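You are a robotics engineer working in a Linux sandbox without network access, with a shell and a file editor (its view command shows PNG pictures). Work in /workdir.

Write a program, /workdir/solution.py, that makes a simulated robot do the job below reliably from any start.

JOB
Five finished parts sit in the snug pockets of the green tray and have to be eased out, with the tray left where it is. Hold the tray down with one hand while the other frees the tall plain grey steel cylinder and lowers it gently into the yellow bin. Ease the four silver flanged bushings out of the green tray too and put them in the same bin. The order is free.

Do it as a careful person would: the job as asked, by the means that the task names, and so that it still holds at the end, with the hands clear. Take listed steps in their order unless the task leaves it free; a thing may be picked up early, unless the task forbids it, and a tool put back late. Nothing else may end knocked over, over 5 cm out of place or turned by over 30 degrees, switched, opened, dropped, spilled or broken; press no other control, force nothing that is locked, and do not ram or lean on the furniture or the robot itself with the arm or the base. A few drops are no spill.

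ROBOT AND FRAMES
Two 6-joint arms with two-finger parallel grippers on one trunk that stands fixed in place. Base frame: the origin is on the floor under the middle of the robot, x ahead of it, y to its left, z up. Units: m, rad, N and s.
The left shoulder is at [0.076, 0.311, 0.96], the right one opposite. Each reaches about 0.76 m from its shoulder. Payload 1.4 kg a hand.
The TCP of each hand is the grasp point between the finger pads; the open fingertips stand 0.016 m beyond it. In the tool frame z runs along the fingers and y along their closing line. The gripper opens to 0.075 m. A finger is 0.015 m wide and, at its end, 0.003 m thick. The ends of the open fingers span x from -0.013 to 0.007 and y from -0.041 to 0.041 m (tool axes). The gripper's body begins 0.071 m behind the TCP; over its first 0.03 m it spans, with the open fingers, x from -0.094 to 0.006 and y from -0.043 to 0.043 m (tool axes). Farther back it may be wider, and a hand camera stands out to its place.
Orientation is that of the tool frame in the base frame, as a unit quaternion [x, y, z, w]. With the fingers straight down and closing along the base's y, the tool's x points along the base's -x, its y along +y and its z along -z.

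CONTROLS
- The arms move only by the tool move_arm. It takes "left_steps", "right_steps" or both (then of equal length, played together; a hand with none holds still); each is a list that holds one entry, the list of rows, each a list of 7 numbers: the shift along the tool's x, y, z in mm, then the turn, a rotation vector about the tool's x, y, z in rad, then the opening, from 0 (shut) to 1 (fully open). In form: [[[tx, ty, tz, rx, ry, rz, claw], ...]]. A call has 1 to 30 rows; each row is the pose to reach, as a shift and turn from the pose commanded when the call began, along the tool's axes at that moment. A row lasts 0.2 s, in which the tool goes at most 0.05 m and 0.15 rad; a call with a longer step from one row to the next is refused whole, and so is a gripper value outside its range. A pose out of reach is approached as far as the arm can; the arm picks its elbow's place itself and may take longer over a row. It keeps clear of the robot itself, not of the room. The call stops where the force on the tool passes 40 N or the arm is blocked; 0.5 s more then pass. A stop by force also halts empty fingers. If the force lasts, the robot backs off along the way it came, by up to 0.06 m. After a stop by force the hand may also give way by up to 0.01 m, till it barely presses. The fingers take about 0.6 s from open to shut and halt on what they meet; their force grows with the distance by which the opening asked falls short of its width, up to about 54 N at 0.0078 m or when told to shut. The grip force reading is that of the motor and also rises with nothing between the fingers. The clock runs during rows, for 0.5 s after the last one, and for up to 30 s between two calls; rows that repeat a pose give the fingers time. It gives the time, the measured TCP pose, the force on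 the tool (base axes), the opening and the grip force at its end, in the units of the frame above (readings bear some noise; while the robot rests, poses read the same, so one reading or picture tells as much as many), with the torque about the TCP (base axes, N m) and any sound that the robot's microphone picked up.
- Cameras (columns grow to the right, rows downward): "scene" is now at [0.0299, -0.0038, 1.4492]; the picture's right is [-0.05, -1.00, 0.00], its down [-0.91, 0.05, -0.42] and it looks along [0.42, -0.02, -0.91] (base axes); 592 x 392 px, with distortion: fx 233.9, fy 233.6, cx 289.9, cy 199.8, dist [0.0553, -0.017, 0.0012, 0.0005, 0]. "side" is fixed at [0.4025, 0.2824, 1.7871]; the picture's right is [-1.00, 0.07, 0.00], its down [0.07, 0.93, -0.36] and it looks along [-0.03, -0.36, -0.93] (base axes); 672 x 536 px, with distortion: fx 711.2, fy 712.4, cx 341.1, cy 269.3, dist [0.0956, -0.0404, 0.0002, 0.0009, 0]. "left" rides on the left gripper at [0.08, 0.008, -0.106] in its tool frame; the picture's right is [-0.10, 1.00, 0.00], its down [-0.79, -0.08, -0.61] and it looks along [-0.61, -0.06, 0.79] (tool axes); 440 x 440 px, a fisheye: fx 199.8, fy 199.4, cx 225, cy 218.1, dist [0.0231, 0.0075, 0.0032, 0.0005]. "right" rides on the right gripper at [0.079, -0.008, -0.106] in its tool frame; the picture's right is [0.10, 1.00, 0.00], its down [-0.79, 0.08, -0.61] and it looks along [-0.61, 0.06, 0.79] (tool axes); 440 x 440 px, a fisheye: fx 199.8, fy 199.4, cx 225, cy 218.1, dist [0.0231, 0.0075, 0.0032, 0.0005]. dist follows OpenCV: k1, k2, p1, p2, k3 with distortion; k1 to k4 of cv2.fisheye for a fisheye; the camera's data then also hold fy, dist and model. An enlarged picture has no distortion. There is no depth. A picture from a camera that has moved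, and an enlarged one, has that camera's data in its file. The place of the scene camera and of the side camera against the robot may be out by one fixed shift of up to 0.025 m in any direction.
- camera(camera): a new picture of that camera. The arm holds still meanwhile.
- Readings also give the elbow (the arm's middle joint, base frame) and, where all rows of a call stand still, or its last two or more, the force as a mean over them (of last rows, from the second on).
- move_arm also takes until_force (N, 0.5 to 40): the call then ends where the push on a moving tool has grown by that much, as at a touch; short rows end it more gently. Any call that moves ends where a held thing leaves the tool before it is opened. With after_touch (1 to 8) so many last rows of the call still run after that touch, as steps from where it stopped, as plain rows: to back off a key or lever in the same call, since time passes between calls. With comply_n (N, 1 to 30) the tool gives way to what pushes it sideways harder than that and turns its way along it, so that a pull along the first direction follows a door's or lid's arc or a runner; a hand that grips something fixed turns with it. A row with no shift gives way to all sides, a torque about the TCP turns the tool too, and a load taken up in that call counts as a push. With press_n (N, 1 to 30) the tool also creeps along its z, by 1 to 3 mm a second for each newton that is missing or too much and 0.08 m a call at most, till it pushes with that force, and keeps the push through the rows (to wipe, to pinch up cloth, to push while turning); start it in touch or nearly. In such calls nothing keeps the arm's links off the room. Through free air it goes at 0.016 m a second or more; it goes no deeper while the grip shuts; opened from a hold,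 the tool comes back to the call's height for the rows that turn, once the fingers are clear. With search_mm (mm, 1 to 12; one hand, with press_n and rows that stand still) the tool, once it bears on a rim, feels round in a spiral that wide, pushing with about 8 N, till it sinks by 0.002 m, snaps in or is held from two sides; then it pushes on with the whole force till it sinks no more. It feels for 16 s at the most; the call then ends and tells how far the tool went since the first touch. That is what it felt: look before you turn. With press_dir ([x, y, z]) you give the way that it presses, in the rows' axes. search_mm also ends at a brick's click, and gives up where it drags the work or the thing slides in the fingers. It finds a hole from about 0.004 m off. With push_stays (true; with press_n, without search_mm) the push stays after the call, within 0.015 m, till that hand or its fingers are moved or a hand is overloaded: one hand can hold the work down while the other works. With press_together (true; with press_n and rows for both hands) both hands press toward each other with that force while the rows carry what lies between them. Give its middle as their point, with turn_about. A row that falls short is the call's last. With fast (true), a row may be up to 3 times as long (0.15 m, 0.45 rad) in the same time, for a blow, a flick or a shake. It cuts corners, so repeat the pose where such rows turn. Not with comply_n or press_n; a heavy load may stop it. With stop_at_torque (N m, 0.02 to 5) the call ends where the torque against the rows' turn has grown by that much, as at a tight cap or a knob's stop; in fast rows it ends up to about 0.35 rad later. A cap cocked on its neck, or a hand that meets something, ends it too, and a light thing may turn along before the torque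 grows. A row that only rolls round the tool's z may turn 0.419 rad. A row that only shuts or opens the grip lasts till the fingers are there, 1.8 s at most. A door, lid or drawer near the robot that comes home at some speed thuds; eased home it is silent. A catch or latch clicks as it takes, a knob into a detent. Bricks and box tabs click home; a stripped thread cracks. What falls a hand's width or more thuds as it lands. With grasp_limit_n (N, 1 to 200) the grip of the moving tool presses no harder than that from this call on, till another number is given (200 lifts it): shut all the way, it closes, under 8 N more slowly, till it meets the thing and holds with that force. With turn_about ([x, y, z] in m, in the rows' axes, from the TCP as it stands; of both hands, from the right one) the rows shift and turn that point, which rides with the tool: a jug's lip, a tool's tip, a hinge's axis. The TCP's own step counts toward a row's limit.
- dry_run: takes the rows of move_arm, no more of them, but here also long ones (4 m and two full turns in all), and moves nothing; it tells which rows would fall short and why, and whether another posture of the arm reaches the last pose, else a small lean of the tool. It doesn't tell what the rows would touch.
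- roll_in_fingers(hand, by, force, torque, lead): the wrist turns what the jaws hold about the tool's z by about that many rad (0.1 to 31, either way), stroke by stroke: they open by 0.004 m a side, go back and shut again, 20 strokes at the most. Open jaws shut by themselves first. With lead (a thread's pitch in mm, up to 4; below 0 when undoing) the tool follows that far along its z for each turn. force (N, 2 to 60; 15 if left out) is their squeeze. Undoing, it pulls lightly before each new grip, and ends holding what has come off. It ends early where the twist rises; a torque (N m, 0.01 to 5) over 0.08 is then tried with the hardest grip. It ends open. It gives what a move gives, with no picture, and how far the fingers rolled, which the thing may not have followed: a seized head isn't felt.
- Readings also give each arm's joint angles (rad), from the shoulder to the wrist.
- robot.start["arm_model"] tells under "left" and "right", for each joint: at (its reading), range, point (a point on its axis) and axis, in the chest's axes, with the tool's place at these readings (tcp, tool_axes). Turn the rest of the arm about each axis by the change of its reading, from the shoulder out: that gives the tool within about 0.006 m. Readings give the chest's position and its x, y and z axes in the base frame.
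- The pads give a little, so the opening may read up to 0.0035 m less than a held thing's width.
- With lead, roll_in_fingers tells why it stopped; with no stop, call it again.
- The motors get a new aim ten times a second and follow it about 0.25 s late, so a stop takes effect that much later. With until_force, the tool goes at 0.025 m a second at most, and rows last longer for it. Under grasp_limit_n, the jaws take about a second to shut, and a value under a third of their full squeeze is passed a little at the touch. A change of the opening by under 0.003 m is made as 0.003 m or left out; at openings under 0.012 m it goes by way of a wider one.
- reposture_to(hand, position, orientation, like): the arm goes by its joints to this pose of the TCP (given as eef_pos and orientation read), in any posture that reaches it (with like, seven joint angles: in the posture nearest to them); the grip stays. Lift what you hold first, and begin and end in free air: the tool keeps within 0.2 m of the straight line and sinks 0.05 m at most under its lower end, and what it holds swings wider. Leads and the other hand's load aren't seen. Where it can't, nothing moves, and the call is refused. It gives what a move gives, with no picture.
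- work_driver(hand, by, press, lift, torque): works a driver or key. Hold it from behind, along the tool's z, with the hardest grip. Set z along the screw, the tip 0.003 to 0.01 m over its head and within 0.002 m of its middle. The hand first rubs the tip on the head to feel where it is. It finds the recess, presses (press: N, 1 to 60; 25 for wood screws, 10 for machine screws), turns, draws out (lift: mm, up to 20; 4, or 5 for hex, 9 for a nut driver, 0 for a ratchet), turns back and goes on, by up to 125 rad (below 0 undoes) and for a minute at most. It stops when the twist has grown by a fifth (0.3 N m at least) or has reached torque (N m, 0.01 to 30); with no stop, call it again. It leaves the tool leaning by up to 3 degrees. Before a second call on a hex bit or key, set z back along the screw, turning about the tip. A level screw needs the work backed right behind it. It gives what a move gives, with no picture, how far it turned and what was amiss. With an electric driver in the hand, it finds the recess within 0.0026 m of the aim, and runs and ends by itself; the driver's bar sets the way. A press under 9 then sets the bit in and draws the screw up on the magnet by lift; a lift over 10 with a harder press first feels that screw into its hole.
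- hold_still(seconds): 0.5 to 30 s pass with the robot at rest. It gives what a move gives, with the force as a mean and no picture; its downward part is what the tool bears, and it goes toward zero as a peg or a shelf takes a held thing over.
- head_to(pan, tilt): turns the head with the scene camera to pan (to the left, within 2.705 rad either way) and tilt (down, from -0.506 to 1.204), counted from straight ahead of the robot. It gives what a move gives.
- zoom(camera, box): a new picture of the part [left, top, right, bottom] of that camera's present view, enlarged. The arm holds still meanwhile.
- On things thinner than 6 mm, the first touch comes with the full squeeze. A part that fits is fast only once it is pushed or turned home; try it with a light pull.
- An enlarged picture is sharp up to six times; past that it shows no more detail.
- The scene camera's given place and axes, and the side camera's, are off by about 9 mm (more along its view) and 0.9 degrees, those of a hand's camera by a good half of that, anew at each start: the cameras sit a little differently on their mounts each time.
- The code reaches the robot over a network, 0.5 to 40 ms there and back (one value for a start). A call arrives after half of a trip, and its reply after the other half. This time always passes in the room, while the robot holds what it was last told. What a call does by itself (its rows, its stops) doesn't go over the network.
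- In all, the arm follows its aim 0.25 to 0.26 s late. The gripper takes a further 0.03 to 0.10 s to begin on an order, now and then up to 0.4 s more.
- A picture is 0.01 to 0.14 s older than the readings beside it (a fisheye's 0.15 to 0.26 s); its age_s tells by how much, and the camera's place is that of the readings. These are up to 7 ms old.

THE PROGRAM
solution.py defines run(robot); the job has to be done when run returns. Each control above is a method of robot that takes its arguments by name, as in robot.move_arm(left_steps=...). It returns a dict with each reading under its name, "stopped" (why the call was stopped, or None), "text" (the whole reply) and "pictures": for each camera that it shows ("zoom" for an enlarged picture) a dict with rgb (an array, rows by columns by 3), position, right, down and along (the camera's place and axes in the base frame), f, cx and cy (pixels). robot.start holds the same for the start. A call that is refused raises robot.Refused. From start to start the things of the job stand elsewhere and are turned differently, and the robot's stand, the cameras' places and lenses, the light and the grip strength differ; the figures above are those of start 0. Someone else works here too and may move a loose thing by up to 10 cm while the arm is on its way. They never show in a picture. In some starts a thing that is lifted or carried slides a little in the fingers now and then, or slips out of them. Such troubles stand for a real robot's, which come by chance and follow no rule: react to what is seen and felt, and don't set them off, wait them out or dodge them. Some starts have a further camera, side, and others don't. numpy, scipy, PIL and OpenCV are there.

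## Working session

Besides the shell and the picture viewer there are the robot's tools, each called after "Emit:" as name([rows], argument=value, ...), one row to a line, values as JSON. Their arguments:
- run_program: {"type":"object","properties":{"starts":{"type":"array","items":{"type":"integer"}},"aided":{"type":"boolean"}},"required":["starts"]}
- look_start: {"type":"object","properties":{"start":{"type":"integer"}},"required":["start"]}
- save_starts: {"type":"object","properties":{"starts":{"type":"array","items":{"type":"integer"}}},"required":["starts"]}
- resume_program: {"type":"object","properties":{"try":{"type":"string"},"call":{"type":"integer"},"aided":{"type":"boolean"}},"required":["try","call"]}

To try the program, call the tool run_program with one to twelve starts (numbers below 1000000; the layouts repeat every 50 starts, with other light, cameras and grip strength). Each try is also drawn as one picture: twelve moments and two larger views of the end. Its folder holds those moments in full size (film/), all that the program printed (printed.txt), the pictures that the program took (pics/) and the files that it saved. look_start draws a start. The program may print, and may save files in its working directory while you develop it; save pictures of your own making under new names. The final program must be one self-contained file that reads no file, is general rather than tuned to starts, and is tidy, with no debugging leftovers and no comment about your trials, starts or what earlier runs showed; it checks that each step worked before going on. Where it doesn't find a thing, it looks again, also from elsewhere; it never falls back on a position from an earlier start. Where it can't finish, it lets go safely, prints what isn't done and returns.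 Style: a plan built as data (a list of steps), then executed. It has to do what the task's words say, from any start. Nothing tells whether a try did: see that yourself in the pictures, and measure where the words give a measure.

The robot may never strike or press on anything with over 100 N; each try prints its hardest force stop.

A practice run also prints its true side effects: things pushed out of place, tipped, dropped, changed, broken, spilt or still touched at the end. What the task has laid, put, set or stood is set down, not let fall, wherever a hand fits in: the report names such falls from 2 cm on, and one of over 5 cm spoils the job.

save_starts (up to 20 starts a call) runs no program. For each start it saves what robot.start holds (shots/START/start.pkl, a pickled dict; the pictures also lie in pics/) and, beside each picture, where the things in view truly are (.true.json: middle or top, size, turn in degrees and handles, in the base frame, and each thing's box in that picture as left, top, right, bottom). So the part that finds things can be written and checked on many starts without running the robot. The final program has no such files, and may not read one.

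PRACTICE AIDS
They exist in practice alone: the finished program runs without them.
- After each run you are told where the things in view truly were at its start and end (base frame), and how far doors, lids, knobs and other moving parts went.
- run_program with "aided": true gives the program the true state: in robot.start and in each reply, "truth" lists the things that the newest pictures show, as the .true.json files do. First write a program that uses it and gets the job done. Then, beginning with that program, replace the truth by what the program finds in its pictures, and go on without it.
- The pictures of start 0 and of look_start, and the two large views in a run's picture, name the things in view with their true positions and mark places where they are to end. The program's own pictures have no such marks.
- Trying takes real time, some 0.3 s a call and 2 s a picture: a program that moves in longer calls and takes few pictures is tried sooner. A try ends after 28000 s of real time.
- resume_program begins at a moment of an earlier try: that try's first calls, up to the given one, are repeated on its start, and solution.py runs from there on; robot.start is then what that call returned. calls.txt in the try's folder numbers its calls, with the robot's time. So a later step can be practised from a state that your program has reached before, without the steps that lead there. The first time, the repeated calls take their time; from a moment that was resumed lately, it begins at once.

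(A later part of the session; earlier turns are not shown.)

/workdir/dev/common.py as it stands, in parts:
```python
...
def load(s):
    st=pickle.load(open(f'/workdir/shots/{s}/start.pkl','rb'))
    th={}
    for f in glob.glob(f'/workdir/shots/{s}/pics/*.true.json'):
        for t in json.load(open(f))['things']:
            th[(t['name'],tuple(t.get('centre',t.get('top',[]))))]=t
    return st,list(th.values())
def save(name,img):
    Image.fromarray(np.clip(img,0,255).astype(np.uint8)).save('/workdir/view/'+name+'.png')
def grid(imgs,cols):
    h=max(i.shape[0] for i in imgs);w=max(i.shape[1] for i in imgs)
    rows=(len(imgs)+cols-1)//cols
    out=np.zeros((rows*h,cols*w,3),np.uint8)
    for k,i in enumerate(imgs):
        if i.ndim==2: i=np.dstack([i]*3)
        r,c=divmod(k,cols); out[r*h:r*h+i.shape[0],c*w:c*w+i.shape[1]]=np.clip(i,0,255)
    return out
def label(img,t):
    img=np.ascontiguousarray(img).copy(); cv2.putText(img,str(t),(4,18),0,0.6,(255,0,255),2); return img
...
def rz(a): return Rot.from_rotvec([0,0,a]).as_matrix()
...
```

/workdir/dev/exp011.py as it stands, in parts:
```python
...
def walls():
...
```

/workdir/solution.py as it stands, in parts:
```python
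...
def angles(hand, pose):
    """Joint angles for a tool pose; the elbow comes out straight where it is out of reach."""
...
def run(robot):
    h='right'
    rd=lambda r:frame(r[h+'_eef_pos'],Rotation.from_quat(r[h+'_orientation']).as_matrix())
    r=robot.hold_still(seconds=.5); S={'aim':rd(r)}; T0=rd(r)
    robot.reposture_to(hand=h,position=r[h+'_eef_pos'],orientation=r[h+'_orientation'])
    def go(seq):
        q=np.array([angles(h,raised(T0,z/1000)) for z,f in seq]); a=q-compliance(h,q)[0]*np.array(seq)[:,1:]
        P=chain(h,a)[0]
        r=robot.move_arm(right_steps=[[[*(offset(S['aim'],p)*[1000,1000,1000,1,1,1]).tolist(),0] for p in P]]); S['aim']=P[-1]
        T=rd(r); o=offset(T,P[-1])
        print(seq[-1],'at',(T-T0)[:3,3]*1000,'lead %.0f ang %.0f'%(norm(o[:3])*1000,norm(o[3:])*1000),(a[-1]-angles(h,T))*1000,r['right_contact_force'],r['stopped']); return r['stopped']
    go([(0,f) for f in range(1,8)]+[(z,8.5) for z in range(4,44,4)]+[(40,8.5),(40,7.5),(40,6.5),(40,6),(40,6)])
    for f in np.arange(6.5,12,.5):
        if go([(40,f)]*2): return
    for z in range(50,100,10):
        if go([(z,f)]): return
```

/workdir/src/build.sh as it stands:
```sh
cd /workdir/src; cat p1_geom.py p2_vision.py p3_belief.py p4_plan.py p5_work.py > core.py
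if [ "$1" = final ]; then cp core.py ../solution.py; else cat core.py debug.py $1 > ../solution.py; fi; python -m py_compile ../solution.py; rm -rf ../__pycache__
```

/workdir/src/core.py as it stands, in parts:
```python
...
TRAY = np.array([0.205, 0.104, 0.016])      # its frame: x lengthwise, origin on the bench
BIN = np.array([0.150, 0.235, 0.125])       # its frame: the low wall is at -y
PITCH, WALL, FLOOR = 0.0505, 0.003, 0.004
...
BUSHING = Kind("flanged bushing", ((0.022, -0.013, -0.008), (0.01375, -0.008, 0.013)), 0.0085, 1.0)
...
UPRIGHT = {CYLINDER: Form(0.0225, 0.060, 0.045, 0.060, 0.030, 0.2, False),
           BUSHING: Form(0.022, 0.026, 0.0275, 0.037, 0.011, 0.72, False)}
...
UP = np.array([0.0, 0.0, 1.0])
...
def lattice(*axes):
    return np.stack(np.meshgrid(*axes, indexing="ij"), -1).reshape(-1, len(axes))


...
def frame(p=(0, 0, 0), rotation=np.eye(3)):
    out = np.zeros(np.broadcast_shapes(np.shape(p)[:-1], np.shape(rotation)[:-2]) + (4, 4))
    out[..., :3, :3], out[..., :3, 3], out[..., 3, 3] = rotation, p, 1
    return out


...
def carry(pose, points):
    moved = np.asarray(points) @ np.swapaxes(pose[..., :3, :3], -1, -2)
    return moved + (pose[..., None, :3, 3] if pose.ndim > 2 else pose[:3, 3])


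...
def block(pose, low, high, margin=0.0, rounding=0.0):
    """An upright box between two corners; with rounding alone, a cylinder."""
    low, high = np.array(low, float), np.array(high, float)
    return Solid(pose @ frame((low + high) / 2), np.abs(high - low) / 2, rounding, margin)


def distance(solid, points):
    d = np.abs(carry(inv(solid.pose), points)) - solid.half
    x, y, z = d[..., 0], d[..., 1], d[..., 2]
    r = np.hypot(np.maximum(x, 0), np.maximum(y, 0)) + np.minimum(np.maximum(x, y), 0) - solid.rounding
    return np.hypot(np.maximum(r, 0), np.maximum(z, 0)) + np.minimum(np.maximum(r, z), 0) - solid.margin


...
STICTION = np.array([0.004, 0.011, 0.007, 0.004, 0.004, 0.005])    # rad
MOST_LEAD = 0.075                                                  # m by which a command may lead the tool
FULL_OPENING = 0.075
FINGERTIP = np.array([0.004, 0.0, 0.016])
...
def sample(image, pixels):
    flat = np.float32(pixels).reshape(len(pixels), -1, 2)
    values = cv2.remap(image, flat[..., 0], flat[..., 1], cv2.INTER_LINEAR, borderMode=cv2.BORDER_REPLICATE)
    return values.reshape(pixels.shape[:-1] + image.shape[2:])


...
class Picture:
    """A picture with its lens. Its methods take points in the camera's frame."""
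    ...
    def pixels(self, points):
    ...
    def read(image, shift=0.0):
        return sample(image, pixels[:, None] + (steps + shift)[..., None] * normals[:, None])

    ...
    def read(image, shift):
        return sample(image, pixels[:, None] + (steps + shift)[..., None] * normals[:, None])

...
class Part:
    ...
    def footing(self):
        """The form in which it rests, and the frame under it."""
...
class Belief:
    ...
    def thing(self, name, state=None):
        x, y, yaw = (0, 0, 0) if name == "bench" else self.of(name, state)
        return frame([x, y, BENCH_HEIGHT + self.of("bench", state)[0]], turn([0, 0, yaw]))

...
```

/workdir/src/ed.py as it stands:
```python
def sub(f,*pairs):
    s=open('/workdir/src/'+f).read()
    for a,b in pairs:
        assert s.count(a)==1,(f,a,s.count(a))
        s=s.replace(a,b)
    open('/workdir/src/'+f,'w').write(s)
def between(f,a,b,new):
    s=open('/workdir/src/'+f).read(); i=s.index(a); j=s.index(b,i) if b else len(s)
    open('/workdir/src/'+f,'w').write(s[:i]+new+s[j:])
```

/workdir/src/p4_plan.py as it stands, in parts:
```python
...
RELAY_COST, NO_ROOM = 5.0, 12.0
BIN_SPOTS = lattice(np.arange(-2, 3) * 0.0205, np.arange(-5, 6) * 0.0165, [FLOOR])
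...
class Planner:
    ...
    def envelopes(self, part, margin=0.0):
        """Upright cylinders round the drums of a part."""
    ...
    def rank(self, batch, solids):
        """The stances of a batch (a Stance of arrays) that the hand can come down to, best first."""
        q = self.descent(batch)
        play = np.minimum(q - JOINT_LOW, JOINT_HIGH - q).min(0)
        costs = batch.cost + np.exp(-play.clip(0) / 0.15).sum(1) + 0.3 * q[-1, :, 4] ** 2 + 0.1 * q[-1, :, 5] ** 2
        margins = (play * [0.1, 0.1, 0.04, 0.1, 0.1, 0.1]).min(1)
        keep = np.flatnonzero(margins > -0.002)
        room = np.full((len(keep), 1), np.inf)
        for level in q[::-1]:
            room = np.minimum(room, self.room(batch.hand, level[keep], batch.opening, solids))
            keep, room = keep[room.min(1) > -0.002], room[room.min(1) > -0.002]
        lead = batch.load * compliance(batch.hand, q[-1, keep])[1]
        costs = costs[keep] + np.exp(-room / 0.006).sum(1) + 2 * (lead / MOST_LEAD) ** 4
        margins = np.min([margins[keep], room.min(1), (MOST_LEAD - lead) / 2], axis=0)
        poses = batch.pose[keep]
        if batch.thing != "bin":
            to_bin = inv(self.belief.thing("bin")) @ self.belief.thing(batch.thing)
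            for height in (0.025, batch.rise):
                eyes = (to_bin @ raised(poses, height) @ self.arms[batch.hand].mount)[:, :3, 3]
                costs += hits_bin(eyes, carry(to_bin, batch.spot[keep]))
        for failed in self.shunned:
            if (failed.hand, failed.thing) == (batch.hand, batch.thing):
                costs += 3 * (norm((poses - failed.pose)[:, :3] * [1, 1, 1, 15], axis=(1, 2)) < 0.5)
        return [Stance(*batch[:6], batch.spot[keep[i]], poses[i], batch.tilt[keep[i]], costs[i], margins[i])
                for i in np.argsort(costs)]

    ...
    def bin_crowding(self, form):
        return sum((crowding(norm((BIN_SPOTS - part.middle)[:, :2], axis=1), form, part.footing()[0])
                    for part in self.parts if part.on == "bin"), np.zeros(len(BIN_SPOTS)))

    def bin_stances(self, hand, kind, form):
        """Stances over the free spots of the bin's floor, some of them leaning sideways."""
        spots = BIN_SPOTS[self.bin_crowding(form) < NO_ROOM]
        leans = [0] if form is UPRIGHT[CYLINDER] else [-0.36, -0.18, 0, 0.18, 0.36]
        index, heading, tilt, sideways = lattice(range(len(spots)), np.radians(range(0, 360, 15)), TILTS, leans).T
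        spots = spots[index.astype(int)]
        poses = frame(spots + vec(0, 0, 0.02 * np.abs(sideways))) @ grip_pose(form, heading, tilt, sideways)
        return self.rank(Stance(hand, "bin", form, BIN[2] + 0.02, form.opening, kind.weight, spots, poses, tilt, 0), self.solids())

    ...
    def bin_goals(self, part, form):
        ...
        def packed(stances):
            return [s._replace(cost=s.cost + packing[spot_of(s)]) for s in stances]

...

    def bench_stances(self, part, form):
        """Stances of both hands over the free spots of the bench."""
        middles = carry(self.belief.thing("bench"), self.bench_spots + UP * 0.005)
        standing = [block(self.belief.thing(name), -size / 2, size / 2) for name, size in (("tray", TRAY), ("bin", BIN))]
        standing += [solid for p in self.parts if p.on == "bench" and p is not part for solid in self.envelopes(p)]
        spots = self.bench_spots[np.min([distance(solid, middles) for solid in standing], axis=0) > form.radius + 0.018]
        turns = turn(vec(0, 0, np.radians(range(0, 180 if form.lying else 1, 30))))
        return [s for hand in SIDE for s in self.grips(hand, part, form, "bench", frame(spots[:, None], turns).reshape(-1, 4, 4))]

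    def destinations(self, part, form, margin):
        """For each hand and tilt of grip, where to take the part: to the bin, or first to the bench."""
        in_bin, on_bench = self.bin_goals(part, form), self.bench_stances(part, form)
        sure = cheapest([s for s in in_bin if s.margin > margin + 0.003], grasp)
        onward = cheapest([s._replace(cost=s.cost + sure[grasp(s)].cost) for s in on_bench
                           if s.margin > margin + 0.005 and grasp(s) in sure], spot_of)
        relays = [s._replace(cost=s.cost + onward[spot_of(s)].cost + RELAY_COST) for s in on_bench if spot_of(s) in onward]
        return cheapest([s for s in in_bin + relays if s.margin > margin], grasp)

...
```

Emit:
resume_program(try="019_start12", call=51, aided=true)

```text
start 12: the program ran to its end; ended at 114 s after 13 calls; force stops 0; side effects: pack tray is still touched; spare blank is still touched; picture: runs/021_start12/film.png
truly, at the start (base frame, m): pocket tray middle [0.302, 0.363, 0.723], turned -45.0 degrees; steel blank middle [0.338, 0.291, 0.749], turned -45.0 degrees; parts bin middle [0.506, 0.064, 0.777], turned -45.0 degrees; flanged bushing middle [0.266, 0.363, 0.732], turned -45.0 degrees; flanged bushing middle [0.302, 0.398, 0.732], turned -45.0 degrees; flanged bushing middle [0.338, 0.363, 0.732], turned -45.0 degrees; flanged bushing middle [0.266, 0.434, 0.732], turned -45.0 degrees; reject tray middle [0.158, 0.7, 0.735], turned -45.0 degrees; marker pen middle [0.599, 0.462, 0.724], turned -37.0 degrees
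truly, at the end (base frame, m): pocket tray middle [0.302, 0.363, 0.723], turned -45.0 degrees; steel blank middle [0.332, 0.281, 0.761], turned -45.0 degrees; parts bin middle [0.506, 0.064, 0.777], turned -45.0 degrees; flanged bushing middle [0.267, 0.363, 0.732], turned -45.0 degrees; flanged bushing middle [0.302, 0.398, 0.732], turned -45.0 degrees; flanged bushing middle [0.338, 0.363, 0.732], turned -45.0 degrees; flanged bushing middle [0.267, 0.434, 0.732], turned -45.0 degrees; reject tray middle [0.158, 0.7, 0.735], turned -45.0 degrees; marker pen middle [0.599, 0.462, 0.724], turned -37.0 degrees; bench scale tare button middle [0.675, 0.158, 0.734], slid to -0.0 (shut 0.0, open 0.002); bench scale middle [0.697, 0.258, 0.724], turned -45.0 degrees; hex key middle [0.655, 0.49, 0.717], turned -57.0 degrees
truly, parts that move: bench scale tare button slides from 0 (shut) to 2 (open) mm: -0 at the start, -0 to -0 on the way, -0 at the end
(40, 6) at [ -5. -14.  12.] lead 99 ang 255 [   1.  -75.  -42. -138.   -2.    3.] [-0.7, -2.0, -1.1] stopped in row 22 (right hand): the arm was blocked; the commanded pose is now the measured one
(40, np.float64(6.5)) at [ -5. -14.  13.] lead 104 ang 267 [   1.  -78.  -47. -142.   -1.    4.] [0.3, -0.9, -0.4] None
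(40, np.float64(7.0)) at [ -4. -14.  14.] lead 109 ang 282 [   2.  -84.  -42. -156.   -1.    3.] [2.9, 5.8, -3.7] None
(40, np.float64(7.5)) at [ -5. -13.  13.] lead 115 ang 298 [   0.  -90.  -43. -165.    2.    2.] [-1.8, -4.4, -2.6] None
(40, np.float64(8.0)) at [ -3. -14.  14.] lead 120 ang 314 [   3.  -96.  -35. -182.   -2.    5.] [-0.9, -3.4, -3.7] None
(40, np.float64(8.5)) at [ -4. -13.  14.] lead 125 ang 325 [   1. -101.  -39. -185.    2.    4.] [1.4, 2.2, -3.9] None
(40, np.float64(9.0)) at [ -3. -13.  14.] lead 131 ang 342 [   2. -108.  -34. -200.   -0.    4.] [0.6, 3.5, -4.8] None
(40, np.float64(9.5)) at [ -4. -12.  14.] lead 136 ang 356 [   0. -112.  -36. -208.    0.    5.] [-3.0, -9.2, -3.9] None
(40, np.float64(10.0)) at [ -4. -12.  14.] lead 142 ang 371 [   1. -117.  -35. -219.    1.    3.] [-1.5, -4.8, -4.6] None
(40, np.float64(10.5)) at [-3. -9. 15.] lead 146 ang 376 [   0. -126.  -30. -220.    1.    5.] [2.5, 3.8, -6.7] None
(40, np.float64(11.0)) at [ -3. -10.  12.] lead 154 ang 398 [   1. -139.  -24. -234.   -2.    8.] [-0.3, 0.5, -0.3] stopped in row 2 (right hand): the arm was blocked; the commanded pose is now the measured one
```

```bash
cd /workdir; python - <<'E'
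s=open('solution.py').read()
i=s.index('    go([(0,f) for f')
s=s[:i]+'''    print(angles(h,T0)*1000)
    for z,f in [(0,3),(0,4.5),(0,5.5),(0,6.5),(0,7.3),(5,7.3),(10,7.3),(15,7.3),(20,7.3),(25,7.3),(30,7.3)]:
        if go([(z,f)]*2): break
    print(S['text'])
'''
s=s.replace("        T=rd(r);","        S['text']=r['text']; T=rd(r);")
open('solution.py','w').write(s)
E
```

```text
(no output)
```

Emit:
resume_program(try="019_start12", call=51)

```text
start 12: the program ran to its end; ended at 105 s after 8 calls; force stops 0; side effects: pack tray is still touched; spare blank is still touched; picture: runs/022_start12/film.png
truly, at the start (base frame, m): pocket tray middle [0.302, 0.363, 0.723], turned -45.0 degrees; steel blank middle [0.338, 0.291, 0.749], turned -45.0 degrees; parts bin middle [0.506, 0.064, 0.777], turned -45.0 degrees; flanged bushing middle [0.266, 0.363, 0.732], turned -45.0 degrees; flanged bushing middle [0.302, 0.398, 0.732], turned -45.0 degrees; flanged bushing middle [0.338, 0.363, 0.732], turned -45.0 degrees; flanged bushing middle [0.266, 0.434, 0.732], turned -45.0 degrees; reject tray middle [0.158, 0.7, 0.735], turned -45.0 degrees; marker pen middle [0.599, 0.462, 0.724], turned -37.0 degrees
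truly, at the end (base frame, m): pocket tray middle [0.302, 0.363, 0.723], turned -45.0 degrees; steel blank middle [0.338, 0.292, 0.749], turned -45.0 degrees; parts bin middle [0.506, 0.064, 0.777], turned -45.0 degrees; flanged bushing middle [0.266, 0.363, 0.732], turned -45.0 degrees; flanged bushing middle [0.302, 0.398, 0.732], turned -45.0 degrees; flanged bushing middle [0.338, 0.363, 0.732], turned -45.0 degrees; flanged bushing middle [0.266, 0.434, 0.732], turned -45.0 degrees; reject tray middle [0.158, 0.7, 0.735], turned -45.0 degrees; marker pen middle [0.599, 0.462, 0.724], turned -37.0 degrees; bench scale tare button middle [0.675, 0.158, 0.734], slid to -0.0 (shut 0.0, open 0.002); bench scale middle [0.697, 0.258, 0.724], turned -45.0 degrees; hex key middle [0.655, 0.49, 0.717], turned -57.0 degrees
truly, parts that move: bench scale tare button slides from 0 (shut) to 2 (open) mm: -0 at the start, -0 to -0 on the way, -0 at the end
[1161. 1182. 1017.   65.  -33.   30.]
(0, 3) at [1. 0. 2.] lead 32 ang 84 [  2. -21. -16. -47.  -3.   1.] [-1.1, -3.2, -3.4] None
(0, 4.5) at [2. 1. 3.] lead 48 ang 124 [  3. -32. -22. -70.  -1.   0.] [3.5, 6.0, -4.7] None
(0, 5.5) at [2. 1. 4.] lead 59 ang 152 [  1. -40. -27. -86.   1.   0.] [3.0, 5.5, -5.4] None
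(0, 6.5) at [2. 1. 4.] lead 70 ang 180 [  1. -48. -33. -99.   1.   3.] [-2.9, -5.6, -6.5] None
(0, 7.3) at [2. 1. 4.] lead 79 ang 203 [   1.  -54.  -36. -113.    1.    3.] [-2.6, -8.8, -4.6] None
(5, 7.3) at [ 1. -0.  1.] lead 87 ang 212 [   2.  -67.  -39. -106.   -2.    0.] [-0.1, 0.2, -1.1] stopped in row 2 (right hand): the arm was blocked; the commanded pose is now the measured one
t: 105.2
left_eef_pos: [0.2282, 0.4002, 0.736]
left_orientation: [-0.612, 0.78, 0.083, 0.099]
left_contact_force: [-1.0, -0.1, 1.7]
left_moment: [0.0, -0.03, 0.04]
left_finger_gap: 0.0
left_grasp_force: 40.7
left_joint angles: [-0.532, 0.265, 0.0, 2.733, -0.033, 1.761, 0.782]
left_elbow: [0.1372, 0.345, 1.2152]
right_eef_pos: [0.3257, 0.2983, 0.778]
right_orientation: [-0.478, 0.768, 0.226, 0.361]
right_contact_force: [-0.1, 0.2, -1.1]
right_moment: [0.02, 0.07, -0.02]
right_finger_gap: 0.0444
right_grasp_force: 59.4
right_joint angles: [1.159, 1.18, 0.0, 1.019, 0.061, 1.604, 0.03]
right_elbow: [0.1659, -0.0579, 1.06]
right joints allow a turn about the tool's z of: [1.92, -2.094]
chest position: [0.0001, -0.0001, 0.9601]
chest axes: [[1.0, 0.0, 0.0001], [0.0, 1.0, 0.0001], [-0.0001, -0.0001, 1.0]]
head pan, tilt: [-0.049, 1.049]
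stops so far: 1
stopped in row 2 (right hand): the arm was blocked; the commanded pose is now the measured one
```

```bash
cd /workdir/src; cp /tmp/old_solution.py ../solution.py; cat > /tmp/e.py <<'E'
from ed import *
sub('p1_geom.py',('''MOST_LEAD = 0.075                                                  # m by which a command may lead the tool
''','''MOST_LEAD, RESTING_LEAD = 0.086, 0.068                             # m by which a command may lead the tool
'''))
sub('p4_plan.py',('2 * (lead / MOST_LEAD) ** 4','2 * (lead / RESTING_LEAD) ** 6'),
('''        """Stances over the free spots of the bin's floor, some of them leaning sideways."""
        spots = BIN_SPOTS[self.bin_crowding(form) < NO_ROOM]
''','''        """Stances over the free spots of the bin's floor and over its bushings, some of them leaning sideways."""
        spots = BIN_SPOTS[self.bin_crowding(form) < NO_ROOM]
        alike = [part.middle for part in self.parts if part.on == "bin" and part.footing()[0] is form is UPRIGHT[BUSHING]]
        spots = np.vstack([spots, *(m + UP * form.height / 2 for m in alike if (norm(alike - m, axis=1) < 0.035).sum() == 1)])
'''),
('packing[spot_of(s)]','packing.get(spot_of(s), NO_ROOM)'),
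)
between('p4_plan.py','    def bench_stances','        turns = ','''    def bench_stances(self, part, form):
        """Stances of both hands over the free spots of the bench and the crossings of the tray's walls."""
        def clear(spots, solids):
            gaps = [distance(solid, carry(bench, spots)) for solid in solids]
            return spots[np.min(gaps, axis=0, initial=1) + np.zeros(len(spots)) > form.radius + 0.018]

        bench = self.belief.thing("bench")
        spots = clear(self.bench_spots, [block(self.belief.thing(name), -size / 2, size / 2) for name, size in (("tray", TRAY), ("bin", BIN))])
        if not form.lying:
            spots = np.vstack([spots, carry(inv(bench) @ self.belief.thing("tray"), lattice([-PITCH, 0, PITCH], [0], TRAY[2:]))])
        spots = clear(spots, [solid for p in self.parts if p.on in ("bench", "tray") and p is not part for solid in self.envelopes(p)])
''')
sub('p4_plan.py',('''        relays = [s._replace(cost=s.cost + onward[spot_of(s)].cost + RELAY_COST) for s in on_bench if spot_of(s) in onward]
''','''        relays = [s._replace(cost=s.cost + onward[spot_of(s)].cost + RELAY_COST + 3 * (s.spot[2] > FLOOR))
                  for s in on_bench if spot_of(s) in onward]
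'''))
E
PYTHONPATH=. python /tmp/e.py; cat p1_geom.py p2_vision.py p3_belief.py p4_plan.py > core.py; cd ../dev; export OMP_NUM_THREADS=1 OPENBLAS_NUM_THREADS=1; (python t3.py "[16,4,12,13,38,44]" > o1.txt 2>&1 & python t3.py "[34,10,21,23,27]" > o2.txt 2>&1; wait; cat o1.txt o2.txt); grep -h "par'" ../runs/*/dbg.txt | awk '{print}' | head -0; for f in ../runs/*/dbg.txt; do n=$(grep -c "TRUTH ('par'" $f); [ $n -gt 1 ] && (echo $f; grep "TRUTH ('par'\|TRUTH ('poc'" $f | head -4); done
```

```text
16 C:h25R40/0(13) | =R55/7(7) | h25R55/32(9) | h35L40/22(13) | =L48/12(14) 11s
4 C:h25R40/0(3) | h15R55/25(3) | h35L40/18(7) | =L40/21(6) | =L40/8(7) 16s
12 C:h52L-19/0(3) | =L-9/10(2) | h45L10/0(1) | =L20/10(1) | =L20/10(1) 25s
13 C:h25R55/0(3) | =R55/7(1) | h35L10R20/10(1) | h35L48/7(3) | =L48/21(5) 24s
38 C:h25R55/0(2) | h15R55/0(2) | h25R55/10(2) | h35L48/7(5) | =L40/18(4) 21s
44 C:h15R55/0(6) | h52L20/14(2) | =L10/0(2) | =L10/10(3) | =L20/23(3) 16s
34 C:h15R55/0(5) | h52L10/0(1) | =L10/10(2) | =L10/10(2) | =L20/10(1) 24s
10 C:h25R55/0(5) | h52L55/22(4) | =L20R40/10(2) | h52L40/15(5) | =L48/22(7) 20s
21 C:h25R48/0(5) | =R40/10(1) | =R48/21(2) | h52L30/21(3) | =L30/14(2) 26s
23 C:h65L10/0(2) | =L20/14(2) | h25R55/0(3) | h52L20/10(2) | =L20/10(1) 19s
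27 C:h25R40/0(2) | h25R55/0(4) | h25R55/18(3) | h35L30R20/10(1) | h35L20R30/10(1) 22s
../runs/015_start1/dbg.txt
 10    TRUTH ('poc', (0.427, 0.08, 0.723), -90.0, 0)
 10    TRUTH ('par', (0.396, -0.267, 0.777), 73.0, 0)
 38    TRUTH ('par', (0.441, -0.191, 0.777), 73.0, 0)
 50    TRUTH ('poc', (0.428, 0.079, 0.723), -90.0, 0)
../runs/017_start2/dbg.txt
 10    TRUTH ('poc', (0.473, 0.08, 0.723), -90.0, 0)
 10    TRUTH ('par', (0.451, -0.27, 0.777), 32.0, 0)
 47    TRUTH ('par', (0.468, -0.353, 0.777), 32.0, 0)
 60    TRUTH ('poc', (0.474, 0.079, 0.723), -90.0, 0)
../runs/018_start6/dbg.txt
 10    TRUTH ('poc', (0.57, 0.07, 0.723), -90.0, 0)
 10    TRUTH ('par', (0.497, -0.228, 0.777), 154.0, 0)
 52    TRUTH ('par', (0.529, -0.301, 0.777), 154.0, 0)
 74    TRUTH ('poc', (0.57, 0.069, 0.723), -90.0, 0)
../runs/019_start11/dbg.txt
 10    TRUTH ('poc', (0.47, 0.079, 0.723), -90.0, 0)
 10    TRUTH ('par', (0.396, -0.214, 0.777), 84.0, 0)
 77    TRUTH ('poc', (0.469, 0.079, 0.723), -90.0, 0)
113    TRUTH ('par', (0.396, -0.214, 0.777), 85.0, 0)
../runs/019_start16/dbg.txt
 10    TRUTH ('poc', (0.52, 0.214, 0.723), -90.0, 0)
 10    TRUTH ('par', (0.553, -0.052, 0.777), 87.0, 0)
117    TRUTH ('poc', (0.519, 0.214, 0.723), -90.0, 0)
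141    TRUTH ('par', (0.553, -0.052, 0.777), 86.0, 0)
```

```bash
cd /workdir/dev; cat > t9.py <<'E'
from v import *
ims=[]
for s in range(0,48,2):
    st,th=load(s); t=thing(th,'pocket tray'); T=frame([*t['centre'][:2],.715],rz(np.radians(t['yaw'])))
    k='side' if 'side' in st['pictures'] else 'scene'
    p=Picture(k,st['pictures'][k])
    g=lattice(np.arange(.25,-.2,-.002),np.arange(-.25,.35,.002),[0])[:,[1,0,2]].reshape(225,300,3)
    im=np.uint8(sample(p.rgb,p.pixels(carry(inv(p.pose)@T,g))))
    cv2.rectangle(im,(75,75),(275,150),(255,0,0),1)
    ims.append(label(im,s))
save('a',grid(ims,5))
E
python t9.py
```

```text
(no output)
```

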